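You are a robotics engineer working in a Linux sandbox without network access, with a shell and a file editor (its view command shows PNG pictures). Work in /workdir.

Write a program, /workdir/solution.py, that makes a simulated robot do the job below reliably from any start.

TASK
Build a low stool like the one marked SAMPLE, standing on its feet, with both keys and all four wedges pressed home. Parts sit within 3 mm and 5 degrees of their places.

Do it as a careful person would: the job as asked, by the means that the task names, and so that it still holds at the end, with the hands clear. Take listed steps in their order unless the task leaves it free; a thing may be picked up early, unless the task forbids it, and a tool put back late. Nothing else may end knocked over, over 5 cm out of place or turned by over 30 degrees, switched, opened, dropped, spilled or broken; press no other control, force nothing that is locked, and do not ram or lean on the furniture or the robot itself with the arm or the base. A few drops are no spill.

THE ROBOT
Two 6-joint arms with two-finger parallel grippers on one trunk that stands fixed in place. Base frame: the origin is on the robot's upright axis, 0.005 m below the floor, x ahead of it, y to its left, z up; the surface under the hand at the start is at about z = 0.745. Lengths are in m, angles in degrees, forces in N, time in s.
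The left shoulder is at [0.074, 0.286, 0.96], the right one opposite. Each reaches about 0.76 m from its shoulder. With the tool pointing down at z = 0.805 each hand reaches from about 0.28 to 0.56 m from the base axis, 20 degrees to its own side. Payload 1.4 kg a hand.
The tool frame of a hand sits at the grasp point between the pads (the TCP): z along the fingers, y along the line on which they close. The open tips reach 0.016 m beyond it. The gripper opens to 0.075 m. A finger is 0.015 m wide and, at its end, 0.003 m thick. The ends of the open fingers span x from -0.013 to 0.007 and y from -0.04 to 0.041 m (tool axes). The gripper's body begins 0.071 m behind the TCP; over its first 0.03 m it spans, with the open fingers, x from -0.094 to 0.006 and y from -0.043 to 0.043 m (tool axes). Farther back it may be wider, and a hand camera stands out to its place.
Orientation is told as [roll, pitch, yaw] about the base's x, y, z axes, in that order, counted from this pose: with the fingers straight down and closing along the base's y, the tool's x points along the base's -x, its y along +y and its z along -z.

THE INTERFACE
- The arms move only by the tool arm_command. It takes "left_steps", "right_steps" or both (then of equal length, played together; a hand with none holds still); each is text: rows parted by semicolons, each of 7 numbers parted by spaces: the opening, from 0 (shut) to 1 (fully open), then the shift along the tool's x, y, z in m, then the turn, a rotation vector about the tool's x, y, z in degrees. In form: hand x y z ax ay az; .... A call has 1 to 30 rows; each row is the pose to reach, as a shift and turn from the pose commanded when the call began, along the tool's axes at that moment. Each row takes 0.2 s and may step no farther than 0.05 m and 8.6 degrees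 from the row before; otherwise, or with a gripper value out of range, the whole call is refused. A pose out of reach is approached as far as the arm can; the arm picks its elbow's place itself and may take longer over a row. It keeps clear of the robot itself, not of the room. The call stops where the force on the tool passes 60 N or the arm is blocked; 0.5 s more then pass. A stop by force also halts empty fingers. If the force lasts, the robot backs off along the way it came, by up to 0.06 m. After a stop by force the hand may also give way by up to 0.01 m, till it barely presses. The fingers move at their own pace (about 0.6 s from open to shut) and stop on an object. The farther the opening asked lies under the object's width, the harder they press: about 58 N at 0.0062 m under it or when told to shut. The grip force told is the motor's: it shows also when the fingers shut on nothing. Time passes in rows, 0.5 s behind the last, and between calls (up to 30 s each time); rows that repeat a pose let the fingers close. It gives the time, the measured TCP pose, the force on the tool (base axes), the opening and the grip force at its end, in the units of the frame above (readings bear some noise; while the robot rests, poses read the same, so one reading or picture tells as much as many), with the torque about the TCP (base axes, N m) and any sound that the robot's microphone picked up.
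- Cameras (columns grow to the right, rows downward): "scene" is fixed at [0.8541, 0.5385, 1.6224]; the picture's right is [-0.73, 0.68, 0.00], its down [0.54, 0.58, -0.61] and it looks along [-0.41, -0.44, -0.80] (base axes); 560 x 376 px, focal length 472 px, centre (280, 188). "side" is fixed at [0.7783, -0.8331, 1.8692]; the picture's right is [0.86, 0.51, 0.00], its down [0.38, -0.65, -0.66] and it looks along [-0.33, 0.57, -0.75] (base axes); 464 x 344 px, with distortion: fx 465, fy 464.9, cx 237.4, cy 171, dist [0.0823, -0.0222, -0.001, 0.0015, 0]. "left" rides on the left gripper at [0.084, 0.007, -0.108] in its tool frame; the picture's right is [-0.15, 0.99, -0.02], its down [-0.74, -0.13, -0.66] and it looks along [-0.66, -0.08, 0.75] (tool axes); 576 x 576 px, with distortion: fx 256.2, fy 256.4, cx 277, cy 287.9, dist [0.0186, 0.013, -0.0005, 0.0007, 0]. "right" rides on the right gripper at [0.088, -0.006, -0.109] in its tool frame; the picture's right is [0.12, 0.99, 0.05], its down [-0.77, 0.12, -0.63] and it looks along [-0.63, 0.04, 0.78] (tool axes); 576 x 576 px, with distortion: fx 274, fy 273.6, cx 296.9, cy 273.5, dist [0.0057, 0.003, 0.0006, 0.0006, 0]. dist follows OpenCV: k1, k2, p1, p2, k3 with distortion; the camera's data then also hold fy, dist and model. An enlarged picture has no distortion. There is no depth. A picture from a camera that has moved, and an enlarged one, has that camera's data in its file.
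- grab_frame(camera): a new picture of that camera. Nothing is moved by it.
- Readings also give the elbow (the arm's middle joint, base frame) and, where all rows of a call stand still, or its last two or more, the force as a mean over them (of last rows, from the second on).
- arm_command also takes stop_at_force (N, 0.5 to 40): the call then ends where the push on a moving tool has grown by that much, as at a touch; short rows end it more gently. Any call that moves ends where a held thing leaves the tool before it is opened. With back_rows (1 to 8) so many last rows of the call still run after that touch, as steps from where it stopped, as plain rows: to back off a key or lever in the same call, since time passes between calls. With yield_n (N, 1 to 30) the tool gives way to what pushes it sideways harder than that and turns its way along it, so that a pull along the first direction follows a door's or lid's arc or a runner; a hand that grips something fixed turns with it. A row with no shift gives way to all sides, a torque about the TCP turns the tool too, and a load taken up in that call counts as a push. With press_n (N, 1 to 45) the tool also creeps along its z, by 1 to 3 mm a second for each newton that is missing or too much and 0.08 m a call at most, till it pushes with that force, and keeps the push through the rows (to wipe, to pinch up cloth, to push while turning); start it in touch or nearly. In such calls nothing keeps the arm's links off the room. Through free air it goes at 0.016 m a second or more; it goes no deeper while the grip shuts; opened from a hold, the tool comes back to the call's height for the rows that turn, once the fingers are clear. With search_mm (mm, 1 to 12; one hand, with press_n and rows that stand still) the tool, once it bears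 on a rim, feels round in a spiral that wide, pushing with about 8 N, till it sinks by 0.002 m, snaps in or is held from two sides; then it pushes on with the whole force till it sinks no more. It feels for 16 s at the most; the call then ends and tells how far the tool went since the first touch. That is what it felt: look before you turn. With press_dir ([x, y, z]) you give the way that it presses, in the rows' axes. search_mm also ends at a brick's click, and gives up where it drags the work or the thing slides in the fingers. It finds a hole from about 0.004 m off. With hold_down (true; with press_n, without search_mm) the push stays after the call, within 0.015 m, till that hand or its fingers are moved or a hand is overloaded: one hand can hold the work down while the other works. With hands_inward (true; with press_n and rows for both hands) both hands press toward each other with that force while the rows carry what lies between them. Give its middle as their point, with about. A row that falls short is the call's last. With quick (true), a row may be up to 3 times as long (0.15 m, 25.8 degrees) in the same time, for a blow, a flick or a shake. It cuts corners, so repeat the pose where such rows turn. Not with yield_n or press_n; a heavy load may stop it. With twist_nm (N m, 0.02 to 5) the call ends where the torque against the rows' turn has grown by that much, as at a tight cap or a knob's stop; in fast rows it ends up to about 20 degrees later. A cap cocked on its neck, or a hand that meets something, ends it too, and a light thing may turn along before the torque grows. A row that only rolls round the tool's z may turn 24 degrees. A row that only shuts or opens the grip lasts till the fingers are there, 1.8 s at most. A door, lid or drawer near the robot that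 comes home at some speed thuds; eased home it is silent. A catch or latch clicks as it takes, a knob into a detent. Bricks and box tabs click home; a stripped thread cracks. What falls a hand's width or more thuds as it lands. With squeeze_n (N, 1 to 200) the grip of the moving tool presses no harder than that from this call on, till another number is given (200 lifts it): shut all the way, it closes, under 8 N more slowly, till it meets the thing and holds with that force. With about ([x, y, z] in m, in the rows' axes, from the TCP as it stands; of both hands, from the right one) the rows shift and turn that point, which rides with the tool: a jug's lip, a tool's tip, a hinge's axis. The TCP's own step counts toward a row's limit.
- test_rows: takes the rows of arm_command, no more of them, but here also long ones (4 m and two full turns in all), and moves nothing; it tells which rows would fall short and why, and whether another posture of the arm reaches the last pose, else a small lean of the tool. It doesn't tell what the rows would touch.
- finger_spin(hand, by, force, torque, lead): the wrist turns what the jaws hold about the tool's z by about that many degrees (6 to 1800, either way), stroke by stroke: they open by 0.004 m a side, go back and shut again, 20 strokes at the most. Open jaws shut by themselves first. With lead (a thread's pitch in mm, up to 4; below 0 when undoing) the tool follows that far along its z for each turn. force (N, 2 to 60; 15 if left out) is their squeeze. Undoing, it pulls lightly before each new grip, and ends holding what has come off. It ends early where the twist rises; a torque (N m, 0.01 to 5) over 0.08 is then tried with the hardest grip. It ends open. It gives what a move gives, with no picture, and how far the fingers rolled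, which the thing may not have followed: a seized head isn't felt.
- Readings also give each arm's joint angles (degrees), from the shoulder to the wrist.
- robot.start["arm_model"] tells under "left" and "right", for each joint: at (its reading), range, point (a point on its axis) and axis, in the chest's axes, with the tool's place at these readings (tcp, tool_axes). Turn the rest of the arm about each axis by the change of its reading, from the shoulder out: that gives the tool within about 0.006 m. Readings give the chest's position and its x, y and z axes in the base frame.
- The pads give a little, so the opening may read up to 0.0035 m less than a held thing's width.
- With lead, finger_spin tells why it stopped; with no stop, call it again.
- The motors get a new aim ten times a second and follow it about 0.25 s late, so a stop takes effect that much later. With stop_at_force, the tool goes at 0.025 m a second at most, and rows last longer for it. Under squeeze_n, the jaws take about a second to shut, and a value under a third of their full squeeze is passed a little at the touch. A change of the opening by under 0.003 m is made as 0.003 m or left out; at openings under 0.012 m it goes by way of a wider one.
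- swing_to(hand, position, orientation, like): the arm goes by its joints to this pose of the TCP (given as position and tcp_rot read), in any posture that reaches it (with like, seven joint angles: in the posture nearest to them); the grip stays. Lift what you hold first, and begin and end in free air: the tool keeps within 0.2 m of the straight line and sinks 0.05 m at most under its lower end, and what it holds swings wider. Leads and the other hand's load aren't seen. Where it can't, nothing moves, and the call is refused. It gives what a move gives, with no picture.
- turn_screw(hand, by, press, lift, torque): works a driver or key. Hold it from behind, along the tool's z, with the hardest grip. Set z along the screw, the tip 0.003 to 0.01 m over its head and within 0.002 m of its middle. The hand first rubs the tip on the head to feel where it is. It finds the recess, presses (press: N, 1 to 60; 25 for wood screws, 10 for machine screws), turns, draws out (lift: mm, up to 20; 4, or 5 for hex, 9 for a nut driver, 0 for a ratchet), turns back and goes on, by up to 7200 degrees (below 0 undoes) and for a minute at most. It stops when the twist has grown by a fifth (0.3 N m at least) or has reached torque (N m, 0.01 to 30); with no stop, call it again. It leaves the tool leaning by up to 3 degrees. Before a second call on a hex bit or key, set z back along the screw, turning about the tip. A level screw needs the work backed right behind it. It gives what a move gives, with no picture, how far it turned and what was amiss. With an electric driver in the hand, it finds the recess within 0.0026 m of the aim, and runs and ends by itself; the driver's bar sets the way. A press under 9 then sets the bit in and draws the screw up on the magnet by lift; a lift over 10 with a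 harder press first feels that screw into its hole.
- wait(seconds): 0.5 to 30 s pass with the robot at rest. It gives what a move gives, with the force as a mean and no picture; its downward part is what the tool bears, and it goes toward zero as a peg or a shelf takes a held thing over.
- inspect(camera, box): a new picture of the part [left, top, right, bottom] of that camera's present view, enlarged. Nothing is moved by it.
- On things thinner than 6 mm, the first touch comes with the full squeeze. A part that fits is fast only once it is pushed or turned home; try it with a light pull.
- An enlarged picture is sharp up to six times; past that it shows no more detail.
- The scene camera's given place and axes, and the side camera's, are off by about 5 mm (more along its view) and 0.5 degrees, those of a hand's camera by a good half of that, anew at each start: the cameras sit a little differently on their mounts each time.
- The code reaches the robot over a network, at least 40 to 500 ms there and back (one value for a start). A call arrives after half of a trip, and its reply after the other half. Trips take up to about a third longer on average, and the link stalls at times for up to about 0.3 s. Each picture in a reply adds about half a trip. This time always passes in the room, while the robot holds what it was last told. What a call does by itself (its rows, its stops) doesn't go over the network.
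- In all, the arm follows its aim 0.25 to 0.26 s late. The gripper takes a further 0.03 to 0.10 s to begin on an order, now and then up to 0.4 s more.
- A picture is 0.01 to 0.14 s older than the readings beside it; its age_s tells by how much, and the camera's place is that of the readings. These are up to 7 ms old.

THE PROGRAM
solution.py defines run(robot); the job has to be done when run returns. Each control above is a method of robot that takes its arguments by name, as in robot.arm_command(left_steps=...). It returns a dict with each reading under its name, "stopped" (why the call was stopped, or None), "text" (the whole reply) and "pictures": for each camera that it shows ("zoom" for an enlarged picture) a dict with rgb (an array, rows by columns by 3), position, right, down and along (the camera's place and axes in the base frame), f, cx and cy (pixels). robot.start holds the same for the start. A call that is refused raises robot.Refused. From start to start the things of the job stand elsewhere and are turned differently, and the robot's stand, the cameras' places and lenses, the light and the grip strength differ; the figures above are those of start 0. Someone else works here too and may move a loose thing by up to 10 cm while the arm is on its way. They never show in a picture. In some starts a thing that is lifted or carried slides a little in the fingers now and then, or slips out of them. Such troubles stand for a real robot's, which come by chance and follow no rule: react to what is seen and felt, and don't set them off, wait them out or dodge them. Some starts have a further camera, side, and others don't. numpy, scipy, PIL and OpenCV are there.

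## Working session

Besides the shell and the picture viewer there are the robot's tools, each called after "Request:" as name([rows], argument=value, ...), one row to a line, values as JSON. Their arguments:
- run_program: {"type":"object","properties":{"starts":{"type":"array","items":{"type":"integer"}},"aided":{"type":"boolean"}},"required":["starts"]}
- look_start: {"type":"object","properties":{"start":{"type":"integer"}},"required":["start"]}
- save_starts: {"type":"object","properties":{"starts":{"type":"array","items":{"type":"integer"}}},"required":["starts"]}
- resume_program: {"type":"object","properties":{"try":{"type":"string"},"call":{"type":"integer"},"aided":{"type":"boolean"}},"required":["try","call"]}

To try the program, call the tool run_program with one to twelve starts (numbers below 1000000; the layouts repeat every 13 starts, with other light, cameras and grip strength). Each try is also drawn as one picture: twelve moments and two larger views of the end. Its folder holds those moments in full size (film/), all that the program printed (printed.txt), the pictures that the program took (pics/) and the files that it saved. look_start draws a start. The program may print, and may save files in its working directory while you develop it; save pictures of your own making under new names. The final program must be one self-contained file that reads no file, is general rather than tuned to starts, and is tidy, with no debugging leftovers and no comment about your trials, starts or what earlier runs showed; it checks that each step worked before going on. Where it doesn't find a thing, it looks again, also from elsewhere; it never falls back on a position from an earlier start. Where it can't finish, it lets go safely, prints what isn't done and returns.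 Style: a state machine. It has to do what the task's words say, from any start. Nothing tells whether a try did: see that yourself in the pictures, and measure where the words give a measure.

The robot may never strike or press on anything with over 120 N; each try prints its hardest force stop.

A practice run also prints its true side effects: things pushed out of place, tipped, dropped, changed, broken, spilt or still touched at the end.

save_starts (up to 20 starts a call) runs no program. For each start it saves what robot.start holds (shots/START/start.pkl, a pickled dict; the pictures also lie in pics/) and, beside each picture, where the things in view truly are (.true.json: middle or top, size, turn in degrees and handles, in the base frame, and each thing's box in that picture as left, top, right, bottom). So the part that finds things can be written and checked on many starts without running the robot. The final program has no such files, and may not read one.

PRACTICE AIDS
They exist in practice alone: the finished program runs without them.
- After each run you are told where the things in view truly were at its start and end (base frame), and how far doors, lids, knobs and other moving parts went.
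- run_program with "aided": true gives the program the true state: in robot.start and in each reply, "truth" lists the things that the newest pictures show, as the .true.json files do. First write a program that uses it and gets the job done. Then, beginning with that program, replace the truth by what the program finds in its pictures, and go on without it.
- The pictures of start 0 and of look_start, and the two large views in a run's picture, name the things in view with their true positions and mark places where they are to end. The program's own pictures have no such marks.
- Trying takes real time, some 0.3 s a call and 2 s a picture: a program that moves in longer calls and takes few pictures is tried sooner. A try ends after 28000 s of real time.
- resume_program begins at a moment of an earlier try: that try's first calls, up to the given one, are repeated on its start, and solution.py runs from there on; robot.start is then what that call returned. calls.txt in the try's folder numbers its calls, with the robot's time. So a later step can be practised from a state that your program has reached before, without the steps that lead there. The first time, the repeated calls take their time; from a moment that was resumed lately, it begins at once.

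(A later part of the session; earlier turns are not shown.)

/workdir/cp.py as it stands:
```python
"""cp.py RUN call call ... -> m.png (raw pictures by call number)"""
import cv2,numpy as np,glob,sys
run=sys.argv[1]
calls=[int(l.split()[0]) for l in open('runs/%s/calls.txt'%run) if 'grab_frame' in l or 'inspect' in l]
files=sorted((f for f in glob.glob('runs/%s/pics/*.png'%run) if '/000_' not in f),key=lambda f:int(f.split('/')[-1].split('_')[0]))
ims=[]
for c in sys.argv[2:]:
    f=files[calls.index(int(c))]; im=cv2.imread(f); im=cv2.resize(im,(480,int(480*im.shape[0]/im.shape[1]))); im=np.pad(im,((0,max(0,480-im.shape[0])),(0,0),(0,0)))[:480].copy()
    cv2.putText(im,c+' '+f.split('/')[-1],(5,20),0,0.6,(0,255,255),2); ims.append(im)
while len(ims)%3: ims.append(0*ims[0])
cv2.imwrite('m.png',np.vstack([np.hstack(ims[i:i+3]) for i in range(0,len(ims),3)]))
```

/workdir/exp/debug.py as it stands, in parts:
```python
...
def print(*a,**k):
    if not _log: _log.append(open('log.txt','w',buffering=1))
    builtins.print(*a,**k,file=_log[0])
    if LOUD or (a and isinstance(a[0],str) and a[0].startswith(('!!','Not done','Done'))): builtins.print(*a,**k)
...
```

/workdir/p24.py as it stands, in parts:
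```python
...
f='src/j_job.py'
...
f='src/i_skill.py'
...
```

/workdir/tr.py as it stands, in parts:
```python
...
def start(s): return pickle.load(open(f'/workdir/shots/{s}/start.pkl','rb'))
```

View /workdir/m.png

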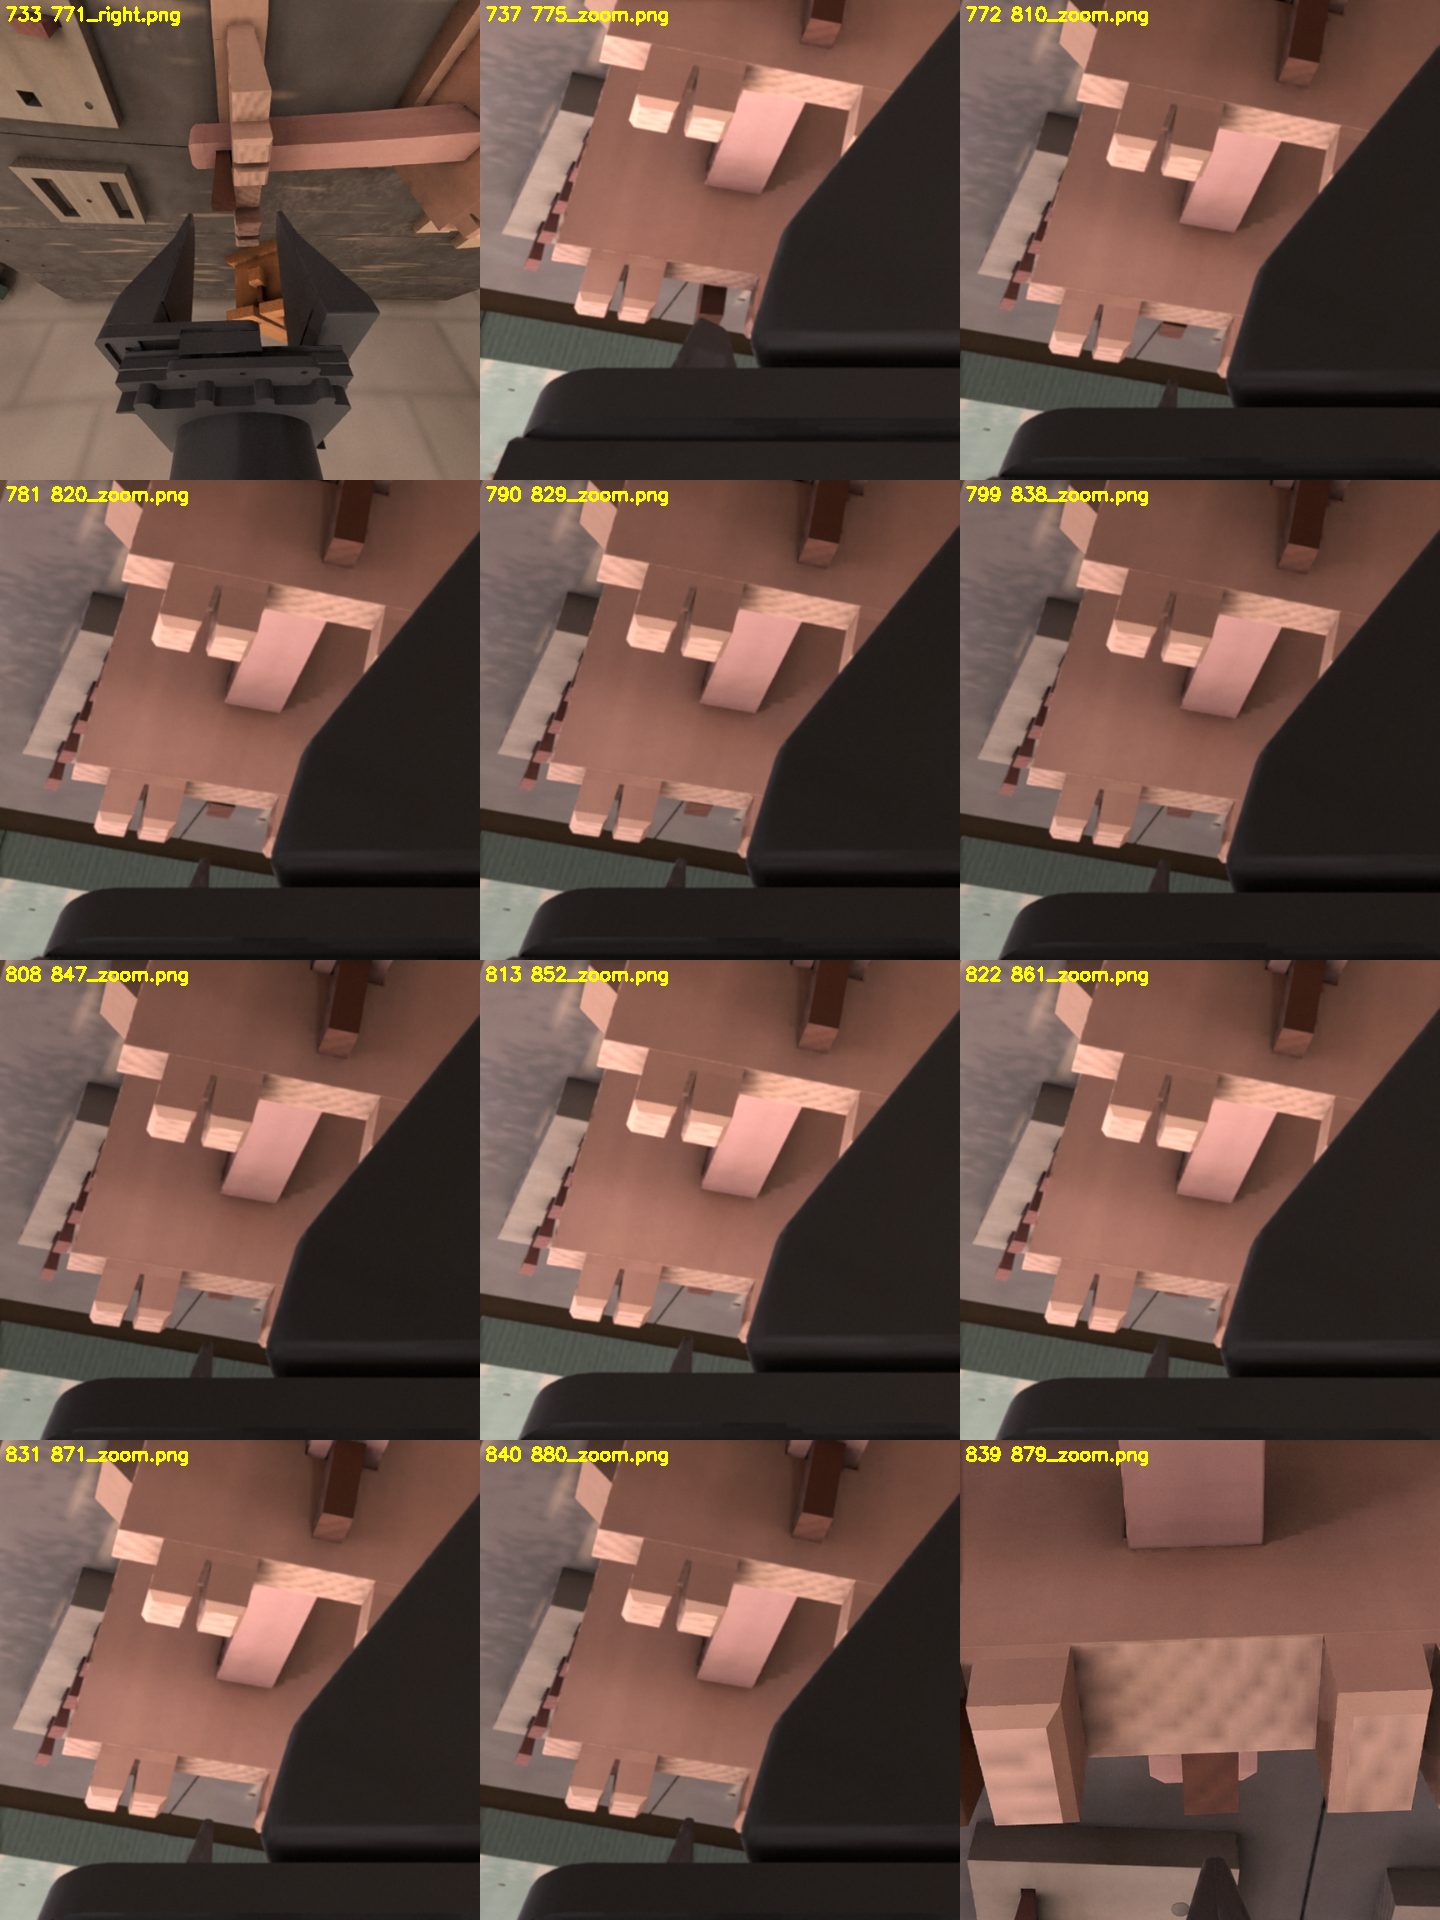

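```bash
cd /workdir && python3 cp.py 092_start98 836 837 838 1163 1164 1165 && cat src/d_vision.py
```

```text
# ----------------------------------------------------------------------------
# Pictures and the scene estimate
# ----------------------------------------------------------------------------


def camera_pose(data):
    u, _, vt = np.linalg.svd(np.column_stack([data["right"], data["down"], data["along"]]))
    return pose(data["position"], u @ vt)


def lookup(image, points):
    """Bilinear values of an image at an array of (column, row) points."""
    grid = points.reshape(len(points), -1, 2).astype(np.float32)
    values = [cv2.remap(image, part, None, cv2.INTER_LINEAR, borderMode=cv2.BORDER_REPLICATE)
              for part in np.array_split(grid, len(grid) // 30000 + 1)]
    return np.concatenate(values).reshape(points.shape[:-1] + image.shape[2:])


class View:
    """A picture without distortion, tied to the node of its camera."""

    def __init__(self, data, camera):
        self.camera = camera
        self.focal = np.array([data["f"], data.get("fy", data["f"])], float)
        self.centre = np.array([data["cx"], data["cy"]], float) - 0.5
        rgb = np.ascontiguousarray(data["rgb"])
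        shown = np.full(rgb.shape[:2], 255, np.uint8)
        if data.get("dist") is not None:
            K = np.array([[self.focal[0], 0, self.centre[0]], [0, self.focal[1], self.centre[1]], [0, 0, 1]])
            rgb, shown = (cv2.undistort(image, K, np.asarray(data["dist"], float)) for image in (rgb, shown))
        self.border = cv2.distanceTransform(np.pad(shown[1:-1, 1:-1] // 255, 1), cv2.DIST_C, 3)
        self.rgb = rgb
        self.size = np.array(rgb.shape[1::-1])
        red, green, blue = np.moveaxis(rgb.astype(np.float32), 2, 0)
        self.colour = np.dstack([(red + green + blue) / 3, 1.5 * (red - green), 0.7 * (green - blue)])
        # High on wood and low on the bench, whatever the exposure and the colour cast.
        self.wood = 3.0 * np.log((red + 25) / (green + 25)) + 0.6 * np.log(red + 25)
        self._slopes = {}

    def frozen(self):
        """The same picture, its camera staying where it is now."""
        view = copy.copy(self)
        view.camera, view._slopes = Node(self.camera.kind, None, self.camera.world()), {}
        return view

    def project(self, points):
        """Pixels of points given in the camera's own axes."""
        return self.centre + self.focal * points[..., :2] / np.maximum(points[..., 2:], 1e-3)

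    def rays(self, pixels):
        return np.concatenate([(pixels - self.centre) / self.focal, np.ones(pixels.shape[:-1] + (1,))], -1)

    def inside(self, pixels, margin=0.0):
        column, row = np.moveaxis(np.clip(pixels, 0, self.size - 1).astype(int), -1, 0)
        return self.border[row, column] > margin

    def slopes(self, blur):
        """Steps of woodiness and of brightness along columns and rows, at a blur in pixels."""
        if blur not in self._slopes:
            layers = cv2.GaussianBlur(np.dstack([self.wood, np.log(self.colour[..., 0] + 25)]), (0, 0), blur)
            steps = [cv2.Sobel(layers, cv2.CV_32F, dx, 1 - dx, ksize=3) * (2.5 * blur / 8) for dx in (1, 0)]
            self._slopes[blur] = np.dstack(steps)
        return self._slopes[blur]


class Node:
    """A frame in the scene, posed against its parent; with a shape, it is a thing whose place is known."""

    def __init__(self, kind, parent, T, shape=None, stuff=None):
        self.kind, self.parent, self.T, self.shape, self.stuff = kind, parent, T, shape, stuff
        self.unknowns, self.basis = None, np.eye(6)

    @property
    def tracked(self):
        return self.shape is not None and self.stuff != "robot"

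    def world(self):
        return self.T if self.parent is None else self.parent.world() @ self.T

    def chain(self):
        return [self] + ([] if self.parent is None else self.parent.chain())


class Marks:
    """Points on the visible edges of things in one view, as arrays of equal length."""

    def __init__(self, **arrays):
        self.__dict__.update(arrays)

    def __len__(self):
        return len(self.pixel)

    def __getitem__(self, which):
        return Marks(**{name: values[which] for name, values in self.__dict__.items()})


class Scene:
    """The poses of things, hands and cameras and the parts' scale, with their joint covariance."""

    def __init__(self, scale, scale_spread):
        self.nodes = []
        self.scale = scale
        self.values = np.zeros(1)
        self.cov = np.array([[scale_spread ** 2]])

    # -- bookkeeping ---------------------------------------------------------

    def reserve(self, spreads):
        """Add plain unknowns to the estimate and return their indices."""
        start = len(self.cov)
        self.cov = np.pad(self.cov, (0, len(spreads)))
        self.cov[start:, start:] = np.diag(np.square(spreads))
        self.values = np.pad(self.values, (0, len(spreads)))
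        return np.arange(start, len(self.cov))

    def tie(self, unknowns, others, matrix):
        """Expect some unknowns to follow others linearly."""
        mixing = np.eye(len(self.cov))
        mixing[np.ix_(unknowns, others)] = matrix
        self.cov = mixing @ self.cov @ mixing.T

    @staticmethod
    def spread(millimetres, degrees):
        return np.r_[np.broadcast_to(millimetres, 3) / 1000, np.radians(np.broadcast_to(degrees, 3))]

    def add(self, node, millimetres=None, degrees=None):
        if millimetres is not None:
            node.unknowns = self.reserve(self.spread(millimetres, degrees))
        self.nodes.append(node)
        return node

    def loosen(self, node, millimetres, degrees, axes=None):
        """Allow that a node has moved along and about its own axes, or those of some pose."""
        R = np.eye(3) if axes is None else node.world()[:3, :3].T @ axes[:3, :3]
        root = np.kron(np.eye(2), R) * self.spread(millimetres, degrees)
        self.cov[np.ix_(node.unknowns, node.unknowns)] += root @ root.T

    def reset(self, node, parent, T, millimetres, degrees, axes=None):
        """Forget what was known of a node and pose it afresh."""
        node.parent, node.T = parent, T
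        self.cov[node.unknowns, :] = self.cov[:, node.unknowns] = 0
        self.loosen(node, millimetres, degrees, axes)

    def family(self, root):
        return [node for node in self.nodes if root in node.chain()]

    def size_of(self, node):
        return 1.0 if node.stuff == "robot" else self.scale

    def solid(self, node, T=None):
        return Solid(node.shape, self.size_of(node), node.world() if T is None else T)

    def snapshot(self):
        return [node.T for node in self.nodes], self.scale, self.values

    def restore(self, base, step=None):
        poses, self.scale, self.values = base
        if step is not None:
            self.scale, self.values = self.scale + step[0], self.values + step
        for node, T in zip(self.nodes, poses):
            if step is not None and node.unknowns is not None:
                twist = node.basis @ step[node.unknowns]
                T = T @ pose(twist[:3], turned(twist[3:]))
            node.T = T

    def motion(self, node, points):
        """How points fixed to a node move in the world with each unknown."""
        result = np.zeros((len(points), 3, len(self.cov)))
        for link in node.chain():
            if link.unknowns is not None:
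                T = link.world()
                swept = np.cross(T[:3, :3].T, (points - T[:3, 3])[:, None]).transpose(0, 2, 1)
                result[:, :, link.unknowns] = T[:3, :3] @ link.basis[:3] + swept @ link.basis[3:]
        return result

    # -- what a view should show ---------------------------------------------

    def cast(self, view, pixels):
        """Depth, index of the thing (-1 for none) and surface normal behind each pixel."""
        camera = view.camera.world()
        rays = view.rays(pixels) @ camera[:3, :3].T
        lengths = np.linalg.norm(rays, axis=1)
        depth, owner = np.full(len(rays), np.inf), np.full(len(rays), -1)
        normal = np.tile(Z, (len(rays), 1))
        for index, node in enumerate(self.nodes):
            if node.shape is None:
                continue
            T, size = node.world(), self.size_of(node)
            offset = apply(T, node.shape.middle * size) - camera[:3, 3]
            reach = offset @ offset - (node.shape.radius * size) ** 2
            near = np.flatnonzero((rays @ offset / lengths > math.sqrt(max(reach, 0))) | (reach < 0))
            if len(near):
                t, n = node.shape.cast(apply(inv(T), camera[:3, 3]) / size, rays[near] @ T[:3, :3] / size)
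                first = t < depth[near]
                hit = near[first]
                depth[hit], owner[hit], normal[hit] = t[first], index, n[first] @ T[:3, :3].T
        return depth, owner, normal

    def marks(self, view, spacing=6.0):
        """Sample the edges that the view should show, with their response to the unknowns."""
        camera = view.camera.world()
        back = inv(camera)
        owner, edge, where, points, heading = [], [], [], [], []
        for index, node in enumerate(self.nodes):
            if not node.tracked:
                continue
            ends = apply(back @ node.world(), node.shape.edges * self.size_of(node))
            pixels = view.project(ends)
            lengths = np.linalg.norm(pixels[:, 1] - pixels[:, 0], axis=1)
            shown = np.all((pixels.max(1) > 0) & (pixels.min(1) < view.size), axis=1) & (ends[..., 2].max(1) > 0.03)
            counts = np.where(shown & (lengths > 3), np.clip(lengths / spacing, 1, 150), 0).astype(int)
            which = np.repeat(np.arange(len(ends)), counts)
            t = (np.arange(len(which)) - np.repeat(np.cumsum(counts) - counts, counts) + 0.5) / counts[which]
            owner.append(np.full(len(which), index))
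            edge.append(which)
            where.append(t)
            heading.append(ends[which, 1] - ends[which, 0])
            points.append(ends[which, 0] + t[:, None] * heading[-1])
        m = Marks(owner=np.concatenate(owner), edge=np.concatenate(edge), where=np.concatenate(where),
                  point=np.vstack(points), heading=np.vstack(heading), pixel=view.project(np.vstack(points)))
        m = m[view.inside(m.pixel, 5) & (m.point[:, 2] > 0.03)]
        m = m[self.cast(view, m.pixel)[0] > m.point[:, 2] - 0.0006]
        m.tangent = view.project(m.point + 1e-3 * m.heading) - m.pixel
        m.tangent /= np.linalg.norm(m.tangent, axis=1, keepdims=True)
        m.normal = m.tangent[:, ::-1] * (-1, 1)
        m = self._classify(view, m)
        world = apply(camera, m.point)
        lens = np.zeros((len(m), 2, 3))
        lens[:, 0, 0], lens[:, 1, 1] = view.focal[:, None] / m.point[:, 2]
        lens[:, :, 2] = -(m.pixel - view.centre) / m.point[:, 2:]
        moved = -self.motion(view.camera, world)
        for index in np.unique(m.owner):
            node, own = self.nodes[index], m.owner == index
            moved[own] += self.motion(node, world[own])
            moved[own, :, 0] = (world[own] - node.world()[:3, 3]) / self.scale
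        m.flow = lens @ camera[:3, :3].T @ moved
        m.across = np.einsum("ni,nij->nj", m.normal, m.flow)
        return m

    def _classify(self, view, m):
        """Keep the marks that part two unlike surfaces; say which side is wood or lit."""
        offsets = np.array([-2.5, -0.4, 0.4, 2.5])[:, None, None]
        depth, owner, normal = self.cast(view, (m.pixel + offsets * m.normal).reshape(-1, 2))
        depth, owner, normal = depth.reshape(4, -1), owner.reshape(4, -1), normal.reshape(4, -1, 3)
        stuff = np.array([node.stuff for node in self.nodes] + ["bench"], object)[owner]
        alike = (owner[:-1] == owner[1:]) & (np.sum(normal[:-1] * normal[1:], axis=2) > 0.9)
        steady = alike | ((owner[:-1] == owner[1:]) & (stuff[1:] == "robot"))
        jump = np.abs(np.minimum(depth[1], 9) - np.minimum(depth[2], 9)) > 0.004
        dark = np.array([node.kind in PINS for node in self.nodes] + [False])[owner]
        pale = ~dark & ((stuff == "wood") | (stuff == "rack"))
        paler, lit = (dark[1] & pale[2]) * 1.0 - (dark[2] & pale[1]), normal[2, :, 2] - normal[1, :, 2]
        m.wood = np.where(paler == 0, (stuff[2] == "wood") * 1.0 - (stuff[1] == "wood"), 0.0)
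        m.lit = np.sign(paler + np.where((stuff[1] == stuff[2]) & ~jump & (np.abs(lit) > 0.5), np.sign(lit), 0.0))
        m.bold = (m.wood != 0) | (paler != 0)
        m.clean = steady[0] & steady[2]
        masked = (stuff == "robot") & (depth < m.point[:, 2])
        return m[(~alike[1] | jump) & ~masked.any(0)]

    # -- coarse search -------------------------------------------------------

    @staticmethod
    def _scores(view, m, shifts, blur):
        """How well each set of shifted marks lies on steps of the picture."""
        pixels = m.pixel + shifts
        slopes = lookup(view.slopes(blur), pixels)
        across = slopes[..., :2] * m.normal[:, :1] + slopes[..., 2:] * m.normal[:, 1:]
        along = slopes[..., :2] * m.tangent[:, :1] + slopes[..., 2:] * m.tangent[:, 1:]
        outline = across[..., 0] * m.wood
        outline = (outline - 0.5 * np.abs(along[..., 0])) / (np.abs(outline) + np.abs(along[..., 0]) + 0.35)
        crease = np.abs(across[..., 1]) * np.where(across[..., 1] * m.lit < 0, 0.4, 1.0)
        crease = 0.6 * (crease - 0.7 * np.abs(along[..., 1])) / (crease + np.abs(along[..., 1]) + 0.15)
        return np.sum(np.where(m.wood != 0, outline, crease) * view.inside(pixels), axis=1)

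    def search(self, sights, cov):
        """The step of the unknowns, within their covariance, that lays each view's marks best on its picture."""
        sights = [(view, m[np.unique(np.linspace(0, len(m) - 1, 260).astype(int))]) for view, m in sights if len(m)]
        if not sights:
            return np.zeros(len(cov))
        across = np.vstack([m.across for _, m in sights])
        variances, axes = np.linalg.eigh(cov)
        root = axes * np.sqrt(np.maximum(variances, 0))
        _, gains, modes = np.linalg.svd(across @ root / math.sqrt(len(across)), full_matrices=False)
        count = min(6, int(np.sum(gains > 0.5)))
        if count == 0 or gains[0] < 0.9:
            return np.zeros(len(cov))
        gains, basis = gains[:count], root @ modes[:count].T
        flows = [(m.flow @ basis).reshape(-1, count).T.astype(np.float32) for _, m in sights]

        def rate(guesses, blur):
            scores = [self._scores(view, m, (guesses.astype(np.float32) @ flow).reshape(len(guesses), -1, 2), blur)
                      for (view, m), flow in zip(sights, flows)]
            far = np.linalg.norm(guesses, axis=1)
            return sum(scores) / len(across) - 0.003 * far ** 2 - 0.03 * np.maximum(far - 3.5, 0) ** 2

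        blur = 1.5
        while np.prod(2 * np.round(2.8 * gains / (1.3 * blur)) + 1) > 3000:
            blur *= 2
        reaches = np.round(2.8 * gains / (1.3 * blur)).astype(int)
        grid = np.array(list(itertools.product(*[range(-r, r + 1) for r in reaches])), float)
        order = np.argsort(-rate(grid * 1.3 * blur / gains, blur))
        seeds = []
        for cell in grid[order[:60]]:
            if len(seeds) < 4 and all(np.abs(cell - other).max() > 1 for other in seeds):
                seeds.append(cell)
        guesses = np.array(seeds + [np.zeros(count)]) * 1.3 * blur / gains
        moves = np.vstack([np.zeros(count), np.eye(count), -np.eye(count)]) / gains
        while True:
            for stride in (0.8, 0.8, 0.8, 0.4, 0.4, 0.4):
                tried = guesses[:, None] + moves * stride * blur
                rates = rate(tried.reshape(-1, count), blur).reshape(len(guesses), -1)
                gain = np.maximum(rates - rates[:, :1], 0)
                merged = guesses + (gain / np.maximum(gain.max(1, keepdims=True), 1e-9)) @ moves * stride * blur
                tried = np.concatenate([tried, merged[:, None]], axis=1)
                rates = np.column_stack([rates, rate(merged, blur)])
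                guesses = tried[np.arange(len(guesses)), rates.argmax(1)]
            if blur <= 1.5:
                return basis @ guesses[rates.max(1).argmax()]
            blur /= 2

    def seek(self, views, node):
        """Search for one thing in all views together, everything else staying where it is."""
        marks, own = [self.marks(view) for view in views], np.isin(np.arange(len(self.cov)), node.unknowns)
        sights = [(view, m[m.owner == self.nodes.index(node)]) for view, m in zip(views, marks)]
        return self.search(sights, self.cov * np.outer(own, own))

    # -- fine fit ------------------------------------------------------------

    @staticmethod
    def match(view, m, reach):
        """For each mark, the offset of the likeliest step across it, and how marked that step is."""
        steps = np.arange(-reach - 1.5, reach + 1.6, 0.5)
        line = m.pixel[:, None] + steps[:, None] * m.normal[:, None]
        colour = np.mean([lookup(view.colour, line + k * m.tangent[:, None]) for k in (-2, -1, 0, 1, 2)], axis=0)
        change = colour[:, 4:] + colour[:, 3:-1] - colour[:, 1:-3] - colour[:, :-4]
        steps = steps[2:-2]
        size = np.linalg.norm(change, axis=2)
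        contrast = size / (colour[:, 2:-2, 0] + 30)
        woody = lookup(view.wood, line[:, 4:]) - lookup(view.wood, line[:, :-4])
        sense = (np.where(woody * m.wood[:, None] < 0, 0.15, 1.0)
                 * np.where(change[..., 0] * m.lit[:, None] < 0, 0.4, 1.0))
        peak = np.pad((size[:, 1:-1] >= size[:, :-2]) & (size[:, 1:-1] > size[:, 2:]), ((0, 0), (1, 1)))
        strength = peak * sense * contrast ** 2 / (contrast ** 2 + 0.2 ** 2)
        best = np.clip((strength * np.exp(-0.5 * (steps / (0.5 * reach)) ** 2)).argmax(1), 1, len(steps) - 2)
        rows = np.arange(len(m))
        before, at, after = (size[rows, best + k] for k in (-1, 0, 1))
        fraction = np.clip(0.5 * (before - after) / np.minimum(before - 2 * at + after, -1e-6), -0.5, 0.5)
        return steps[best] + 0.5 * fraction, strength[rows, best]

    def _weights(self, view, m, strength):
        """The information of each mark; marks along one edge share their errors."""
        _, line, counts = np.unique(m.owner * 1000 + m.edge, return_inverse=True, return_counts=True)
        variance = 0.3 ** 2 + (0.00012 * view.focal[0] / m.point[:, 2]) ** 2
        return strength * np.where(m.clean, 1.0, 0.25) / variance / np.maximum(counts[line] / 3, 1)

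    def _solve(self, views, base, step, reaches, skip=()):
        """Iterate the fit from a step; return the new step and the information gained."""
        for reach in reaches:
            self.restore(base, step)
            rows = []
            for view in views:
                m = self.marks(view)
                m = m[~np.isin(m.owner, skip)]
                if len(m):
                    offset, strength = self.match(view, m, reach)
                    rows.append((m.across, offset, self._weights(view, m, strength)))
            if not rows:
                return step, np.zeros_like(self.cov)
            J, offset, weight = (np.concatenate(column) for column in zip(*rows))
            target = offset + J @ step
            for width in (0.5 * reach, 0.35 * reach, 0.25 * reach):
                robust = weight / (1 + ((target - J @ step) / max(width, 0.7)) ** 2) ** 2
                information = J.T @ (J * robust[:, None])
                step = self.cov @ np.linalg.solve(np.eye(len(step)) + information @ self.cov, J.T @ (robust * target))
        return step, information

    def agreement(self, views):
        """For each thing in view: the share of its marks that lie on a step, and their number."""
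        tally = {}
        for view in views:
            m = self.marks(view)
            if len(m):
                offset, strength = self.match(view, m, 3.0)
                slack = np.maximum(1.0, 0.0003 * view.focal[0] / m.point[:, 2])
                good = (np.abs(offset) < slack) & (strength > 0.2)
                weight = np.where(m.bold, 1.0, 0.4) * np.where(m.clean, 1.0, 0.4)
                for index in np.unique(m.owner):
                    own = m.owner == index
                    tally[index] = tally.get(index, 0) + np.array([weight[own] @ good[own], weight[own].sum()])
        return {self.nodes[index]: (good / total, total) for index, (good, total) in tally.items()}

    def fit(self, views, step=None):
        """Update the estimate from simultaneous views, perhaps from a first step on; return each thing's agreement."""
        base = self.snapshot()
        if step is None:
            step, cov = np.zeros(len(self.cov)), self.cov
            for view in views:
                step, cov = self._lock_on(view, base, step, cov)
        step, information = self._solve(views, base, step, (5.0, 3.0))
        self.restore(base, step)
        report = self.agreement(views)
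        doubted = [self.nodes.index(node) for node, (share, _) in report.items() if share < 0.45]
        if doubted:
            step, information = self._solve(views, base, step, (3.0,), doubted)
            self.restore(base, step)
        self.cov = self._narrowed(self.cov, information)
        return report

    def measure(self, view, root):
        """Update the estimate from one thing alone that already lies on its picture."""
        base, skip = self.snapshot(), [index for index, node in enumerate(self.nodes) if root not in node.chain()]
        step, information = self._solve([view], base, np.zeros(len(self.cov)), (3.0,), skip)
        self.restore(base, step)
        self.cov = self._narrowed(self.cov, information)

    def _lock_on(self, view, base, step, cov):
        """Search for all things together, then for one after the other, each narrowing the next search."""
        self.restore(base, step)
        m = self.marks(view)
        if len(m) < 8:
            return step, cov
        own = [node.unknowns for node in view.camera.chain() if node.unknowns is not None]
        shared = np.concatenate(own)
        camera_only = cov[:, shared] @ np.linalg.pinv(cov[np.ix_(shared, shared)], hermitian=True) @ cov[shared]
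        jump = self.search([(view, m)], camera_only)
        if jump.any():
            step = step + jump
            cov = self._narrowed(cov, m.across.T @ m.across / (len(m) * 4.0 ** 2 / 6))
            self.restore(base, step)
            m = self.marks(view)
        start = step
        things, counts = np.unique(m.owner, return_counts=True)
        for index in things[np.argsort(-counts)]:
            part = m[m.owner == index]
            part.pixel = part.pixel + part.flow @ (step - start)
            if len(part) < 6:
                continue
            jump = self.search([(view, part)], cov)
            if jump.any():
                if self._scores(view, part, (part.flow @ jump)[None], 1.5)[0] > 0.2 * len(part):
                    step = step + jump
                    cov = self._narrowed(cov, part.across.T @ part.across / (len(part) * 1.5 ** 2 / 6))
        return step, cov

    @staticmethod
    def _narrowed(cov, information):
        cov = cov @ np.linalg.inv(np.eye(len(cov)) + information @ cov)
        return (cov + cov.T) / 2
```

View /workdir/m.png

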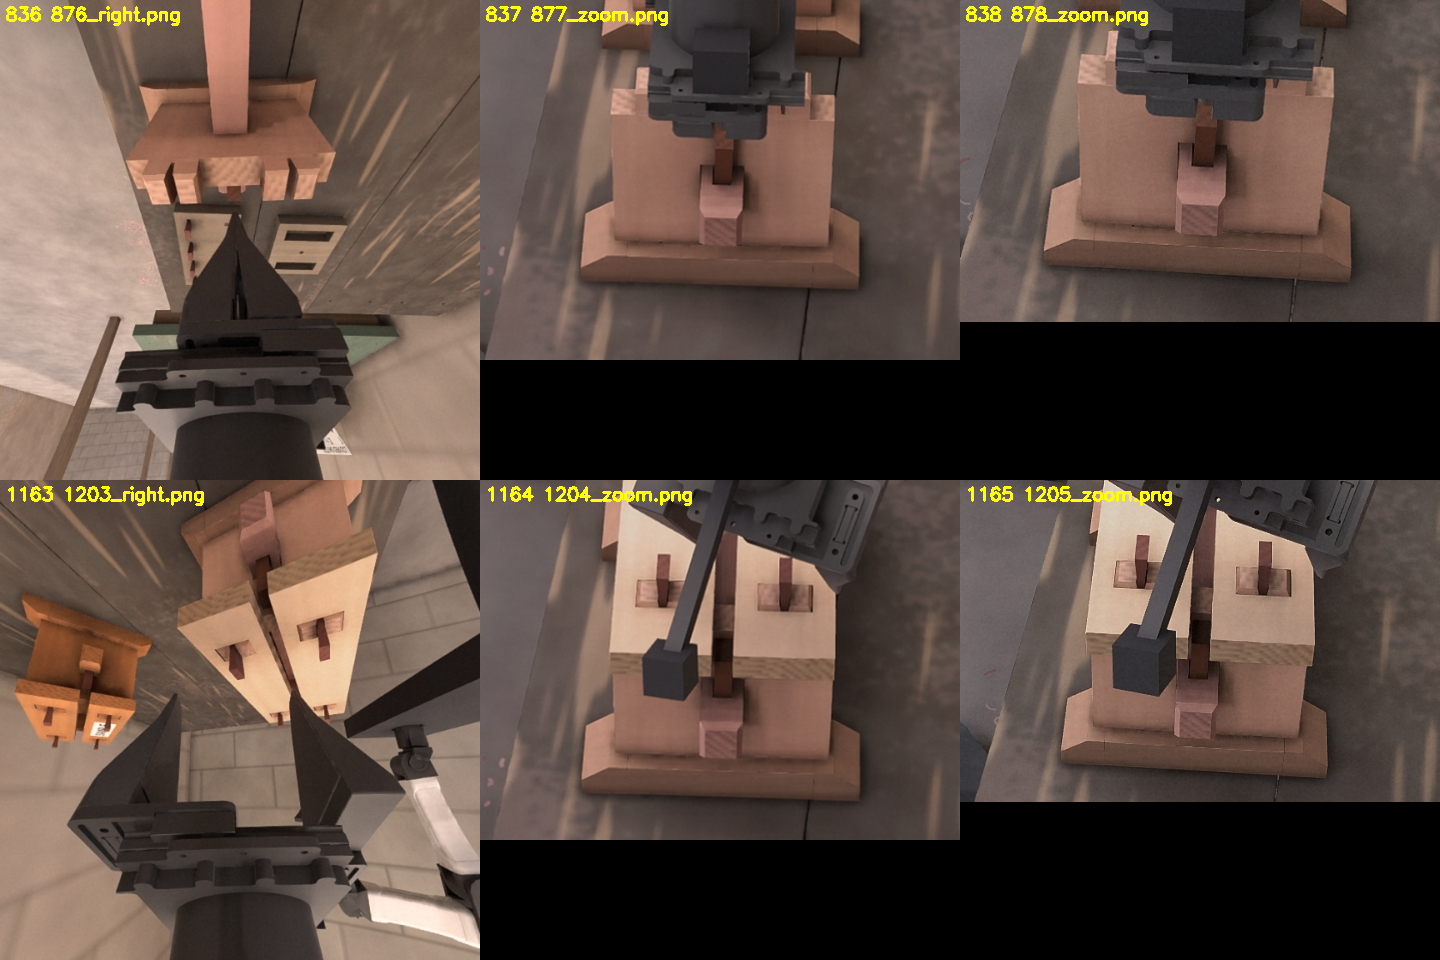

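```bash
cd /workdir && cat > solution.py <<'E'
import numpy as np
def run(robot):
    r=robot.grab_frame(camera='scene')
    for t in r['truth']:
        if t['name'] in ('tusk key','stool stretcher','stool end'): print(t['name'],t['centre'],t.get('tilt'),t.get('foot_top_z'))
E
```

```text
(no output)
```

Request:
resume_program(try="092_start98", call=843, aided=true)

```text
start 98: the program ran to its end; ended at 1441 s after 1 calls; force stops 0; side effects: none; picture: runs/093_start98/film.png
truly, at the start (base frame, m): stool stretcher middle [0.419, -0.132, 0.768], turned -80.0 degrees; stool end middle [0.663, -0.306, 0.824], turned -75.0 degrees; stool foot middle [0.592, -0.036, 0.758], turned 42.0 degrees; seat board middle [0.455, 0.182, 0.755], turned 19.0 degrees; tusk key middle [0.544, -0.368, 0.782], turned -75.0 degrees; stool end middle [0.683, -0.382, 0.824], turned -75.0 degrees; stool foot middle [0.325, 0.428, 0.758], turned -53.0 degrees; seat board middle [0.477, 0.288, 0.755], turned 26.0 degrees; tusk key middle [0.56, -0.425, 0.782], turned -75.0 degrees; tenon wedge middle [0.48, -0.336, 0.772], turned -75.0 degrees; tenon wedge middle [0.492, -0.382, 0.772], turned -75.0 degrees; tenon wedge middle [0.504, -0.429, 0.772], turned -75.0 degrees; tenon wedge middle [0.516, -0.475, 0.772], turned -75.0 degrees
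truly, at the end (base frame, m): stool stretcher middle [0.459, -0.089, 0.823], turned -70.0 degrees; stool end middle [0.427, -0.001, 0.826], turned -70.0 degrees; stool foot middle [0.49, -0.179, 0.758], turned 110.0 degrees; seat board middle [0.455, 0.182, 0.755], turned 19.0 degrees; tusk key middle [0.421, 0.015, 0.837], turned 110.0 degrees; stool end middle [0.491, -0.178, 0.826], turned -70.0 degrees; stool foot middle [0.426, -0.001, 0.758], turned -70.0 degrees; seat board middle [0.477, 0.288, 0.755], turned 26.0 degrees; tusk key middle [0.497, -0.194, 0.841], turned -70.0 degrees; tenon wedge middle [0.48, -0.336, 0.772], turned -75.0 degrees; tenon wedge middle [0.492, -0.382, 0.772], turned -75.0 degrees; tenon wedge middle [0.504, -0.429, 0.772], turned -75.0 degrees; tenon wedge middle [0.516, -0.475, 0.772], turned -75.0 degrees; sample stool middle [0.811, 0.04, 0.833], turned -128.0 degrees
stool stretcher [0.459, -0.089, 0.823] 0 [0.801, 0.845]
stool end [0.427, -0.001, 0.826] 0 [0.752, 0.899]
tusk key [0.421, 0.015, 0.837] 2 [0.805, 0.869]
stool end [0.491, -0.178, 0.826] 0 [0.752, 0.899]
tusk key [0.497, -0.194, 0.841] 3 [0.809, 0.873]
```

```bash
cd /workdir && cat src/e_arm.py | sed -n 95,270p
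```

```text
def tool_pose(p, yaw=0.0, tilt=0.0):
    """Fingers down, turned by yaw, then leaning forward by tilt."""
    return pose(p, rot(Z, yaw) @ rot(Y, -tilt) @ DOWN)


class Arm:
    """One arm: where it truly is, learnt from its camera, and commands that allow for its friction."""

    def __init__(self, robot, scene, hand):
        self.scene, self.hand, self.side = scene, hand, 1 if hand == "left" else -1
        self.shoulder = JOINT_PLACES[0] * (1, -self.side, 1)
        self.errors = scene.reserve(np.radians([0.5, 0.35, 0.4, 2.5, 1.7, 2.5]))
        self.wander = scene.reserve(np.radians(WANDER[0]))
        self.skew = scene.reserve(scene.spread((2, 2, 1.5), (0.15, 0.35, 0.15)))
        scene.values[[self.skew[4], self.errors[1]]] = np.radians([-0.9, 0.35])
        # The joints may be off by degrees, yet in mid-reach the fingertips are off by millimetres only.
        usual = tool_pose((0.42, 0.3 * self.side, 0.85))
        effect = jacobian(hand, joint_frames(hand, inverse(hand, usual)), usual[:3, 3])
        scene.tie(self.skew[:3], self.errors, -effect[:3])
        self.tool = scene.add(Node(hand + " tool", None, np.eye(4)))
        self.tool.unknowns = np.r_[self.errors, self.wander, self.skew]
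        self.mount = inv(self.read_pose(robot.start)) @ camera_pose(robot.start["pictures"][hand])
        self.camera = scene.add(Node(hand, self.tool, self.mount), 3.0, 0.35)
        self.palm = scene.add(Node(hand + " palm", self.tool, np.eye(4), palm_shape(self.mount), "robot"))
        self.fingers = [scene.add(Node(hand + " finger", self.tool, np.eye(4), finger_shape(side), "robot"))
                        for side in (1, -1)]
        self.links = [scene.add(Node(hand + " link", None, np.eye(4), shape, "robot")) for shape in link_shapes()]
        self.q = np.delete(np.array(robot.start[hand + "_joint angles"], float), 2)
        self.lean, self.lead = np.zeros(6), np.zeros(6)
        self.aim = self.q.copy()
        self.grip, self.width, self.force = 1.0, FULL_OPENING, np.zeros(3)
        self.load, self.gripped, self.fumbles = None, 0.0, 0
        self.source = self.way_out = None
        self.sense(robot.start)

    def read_pose(self, reply):
        turn = Rotation.from_euler("xyz", reply[self.hand + "_tcp_rot"], degrees=True).as_matrix()
        return pose(reply[self.hand + "_position"], turn @ DOWN)

    def sense(self, reply):
        self.width = reply[self.hand + "_width"]
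        self.force = np.array(reply.get(self.hand + "_mean force", reply[self.hand + "_ft_force"]), float)
        q = inverse(self.hand, self.read_pose(reply))
        listed = np.delete(np.array(reply[self.hand + "_joint angles"], float), 2)
        self.locate(q if np.abs(q - listed).max() < 0.5 else listed)

    def sense_picture(self, data):
        """A hand's picture carries a newer reading of that hand."""
        q = inverse(self.hand, camera_pose(data) @ inv(self.mount))
        if np.abs(q - self.q).max() < 3:
            self.locate(q)

    def locate(self, q):
        """Pose the arm's nodes from read joint angles; what has moved is known less well."""
        scene = self.scene
        keep = np.exp(-np.abs(q - self.q) / 3.0 - 0.02)
        scene.values = scene.values.copy()
        scene.values[self.wander] *= keep
        scene.cov[self.wander, :] *= keep[:, None]
        scene.cov[:, self.wander] *= keep
        scene.cov[self.wander, self.wander] += (1 - keep ** 2) * np.radians(WANDER[int(self.load is not None)]) ** 2
        self.q = q
        frames = joint_frames(self.hand, self.joints())
        T = self.tool.T = frames[-1]
        local = np.kron(np.eye(2), T[:3, :3].T) @ jacobian(self.hand, frames, T[:3, 3])
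        nudged = self.skewing(joint_frames(self.hand, q), 1e-5 * np.eye(7, 6))
        self.tool.basis = np.hstack([local, local, local @ np.radians(nudged[:6] - nudged[6]).T / 1e-5])
        for link, frame in zip(self.links, frames[1:4]):
            link.T = frame
        gap = self.width if self.load is None else self.gripped
        for finger, side in zip(self.fingers, (1, -1)):
            finger.T = pose((0, side * gap / 2, 0))

    def skewing(self, frames, nudges=0.0):
        """The angles by which the joints are off through the shift and turn of the whole workspace."""
        point, twist = frames[-1, :3, 3], np.eye(6)
        twist[:3, 3:] = np.cross(np.eye(3), point - self.shoulder).T
        effect = np.linalg.lstsq(jacobian(self.hand, frames, point), twist, rcond=None)[0]
        return bounded(np.degrees((self.scene.values[self.skew] + nudges) @ effect.T))

    def error(self, q):
        """True joint angles less read ones, at some read ones."""
        values, frames = self.scene.values, joint_frames(self.hand, q)
        steady = np.degrees(values[self.errors] + values[self.wander]) - BACKLASH * self.lean
        return steady + sag(self.hand, frames) + self.skewing(frames)

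    def joints(self):
        return self.q + self.error(self.q)

    def reading(self, true):
        """What the motors would read at some true joint angles."""
        q = true
        for _ in range(12):
            miss = true - q - self.error(q)
            q = q + 0.85 * miss
            if np.abs(miss).max() < 0.01:
                break
        return q

    def leeway(self, T):
        """Roughly how many degrees the motors stay within their limits at a tool pose or a stack of them."""
        shift, turn = 0.1 * self.scene.values[self.skew].reshape(2, 3)
        true = inverse(self.hand, T)
        nudged = inverse(self.hand, pose(self.shoulder + shift, turned(turn)) @ pose(-self.shoulder) @ T)
        read = true - bounded(10 * (nudged - true)) - np.degrees(self.scene.values[self.errors])
        return np.fmin(leeway(read), (true[..., 2] - 22) / 2)

    def strain(self, T, least=2.5):
        """A cost for tool poses that grows toward the arm's limits and is infinite within some degrees of them."""
        room = self.leeway(T)
        return np.where(room > least, 30 / np.maximum(room + 1, 1) ** 1.5, np.inf)

    def trim(self, gain=1.0):
        """At rest in free air: correct the reckoned command by the reading."""
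        self.aim = self.aim + gain * (self.q + FRICTION * self.lean - self.aim)

    def levers(self, point):
        """The shift of a point of the tool per radian of each joint."""
        return jacobian(self.hand, joint_frames(self.hand, self.joints()), point)[:3]

    def yielding(self, force, point):
        """The angles by which the command must lead the joints for a point of the tool to push with a force."""
        return np.degrees(self.levers(point).T @ force / STIFFNESS)

    def bearing(self, T, force, point):
        """The pose and lead with which a point of the tool yields to a force upward only, from a pose."""
        lead = self.yielding(force, point)
        return lifted(T, -self.levers(point)[2] @ np.radians(lead)), lead

    def hand_bodies(self, tools, opening):
        """The hand's solids at a stack of tool poses, each with the extra room that it should get."""
        for finger, side in zip(self.fingers, (1, -1)):
            yield Solid(finger.shape, 1.0, tools @ pose((0, side * opening / 2, 0))), 0.0
        yield Solid(self.palm.shape, 1.0, tools), 0.003

    def bodies(self, path, opening, carried=()):
        """The same for the whole arm and its load along a path of joint angles."""
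        frames = np.array([joint_frames(self.hand, q) for q in path])
        yield from self.hand_bodies(frames[:, -1], opening)
        for shape, size, T in carried:
            yield Solid(shape, size, frames[:, -1] @ T), 0.0
        for index, link in enumerate(self.links):
            yield Solid(link.shape, 1.0, frames[:, index + 1]), 0.008

    def solids(self, q, opening):
        return [Solid(shape, size, T[0]) for (shape, size, T), _ in self.bodies([q], opening)]

    def rows(self, path, leads=()):
        """Rows that take the true joints along a path, the command leading them by some angles."""
        last, at = self.aim, self.joints()
        rows = []
        for q, self.lead in itertools.zip_longest(path, leads, fillvalue=np.zeros(6)):
            self.lean = np.clip(self.lean + (q - at) / (0.25 * FRICTION), -1, 1)
            at = q
            aim = self.reading(q) + FRICTION * self.lean + self.lead
            aim = np.clip(aim, JOINT_LIMITS[:, 0] + 0.3, JOINT_LIMITS[:, 1] - 0.3)
            rows += [(step, self.lean) for step in self._steps(last, aim)]
            last = aim
        return rows

    def _steps(self, start, goal):
        """Joint angles from start to goal, close enough together for a row each."""
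        for count in itertools.count(int(np.abs(goal - start).max() / 9.0) + 1):
            steps = np.linspace(start, goal, count + 1)
            tools = [forward(self.hand, q) for q in steps]
            if all(distance(A, B) < 0.045 and angle_between(A, B) < 7.8 for A, B in zip(tools, tools[1:])):
                return steps[1:]

    def text(self, rows):
        origin = inv(forward(self.hand, self.aim))
        steps = [origin @ forward(self.hand, aim) for aim, _ in rows]
        return "; ".join(" ".join("%.6f" % v for v in (self.grip, *T[:3, 3], *np.degrees(rotvec(T)))) for T in steps)
```

```bash
cd /workdir && cat > ks.py <<'E'
"""ks.py RUN... -> m.png: hand view at the last stroke of each key"""
import re,sys,cv2,glob,numpy as np
ims=[]
for run in sys.argv[1:]:
    L=[l.split() for l in open('runs/%s/calls.txt'%run)]
    s=''.join(l[3][0] for l in L)
    calls=[int(l[0]) for l in L if l[3][0] in 'gi']
    files=sorted((f for f in glob.glob('runs/%s/pics/*.png'%run) if '/000_' not in f),key=lambda f:int(f.split('/')[-1].split('_')[0]))
    ms=[m for m in re.finditer(r'a{9,}(?:gi+)+((?:aaaa(?:gi+)+)+)ag',s)]
    print(run,[(m.start()+1,m.end()-2,m[1].count('aaaa')) for m in ms])
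    for m in ms[:2]:
        c=s.rindex('g',0,m.end()-2)+1
        im=cv2.resize(cv2.imread(files[calls.index(c)])[60:380,130:450],(320,320)); cv2.putText(im,'%s %d'%(run[4:],c),(5,20),0,0.6,(0,255,255),2); ims.append(im)
while len(ims)%6: ims.append(0*ims[0])
cv2.imwrite('m.png',np.vstack([np.hstack(ims[i:i+6]) for i in range(0,len(ims),6)]))
E
python3 ks.py 057_start48 084_start79 092_start94 092_start96 092_start98 092_start89; grep -h -A1 'STATE drive_key' runs/0[4-9]*/log.txt | grep PLAN | awk '{for(i=1;i<=NF;i++) if($i=="close") print $(i+1)}' | sort | uniq -c
```

```text
057_start48 [(347, 392, 3), (462, 504, 1)]
084_start79 [(317, 361, 1), (448, 537, 8)]
092_start94 [(469, 657, 18), (753, 920, 17)]
092_start96 [(347, 429, 6), (518, 599, 7)]
092_start98 [(493, 603, 9), (742, 840, 7)]
092_start89 [(300, 443, 13), (548, 649, 10)]
     79 x
     30 y
```

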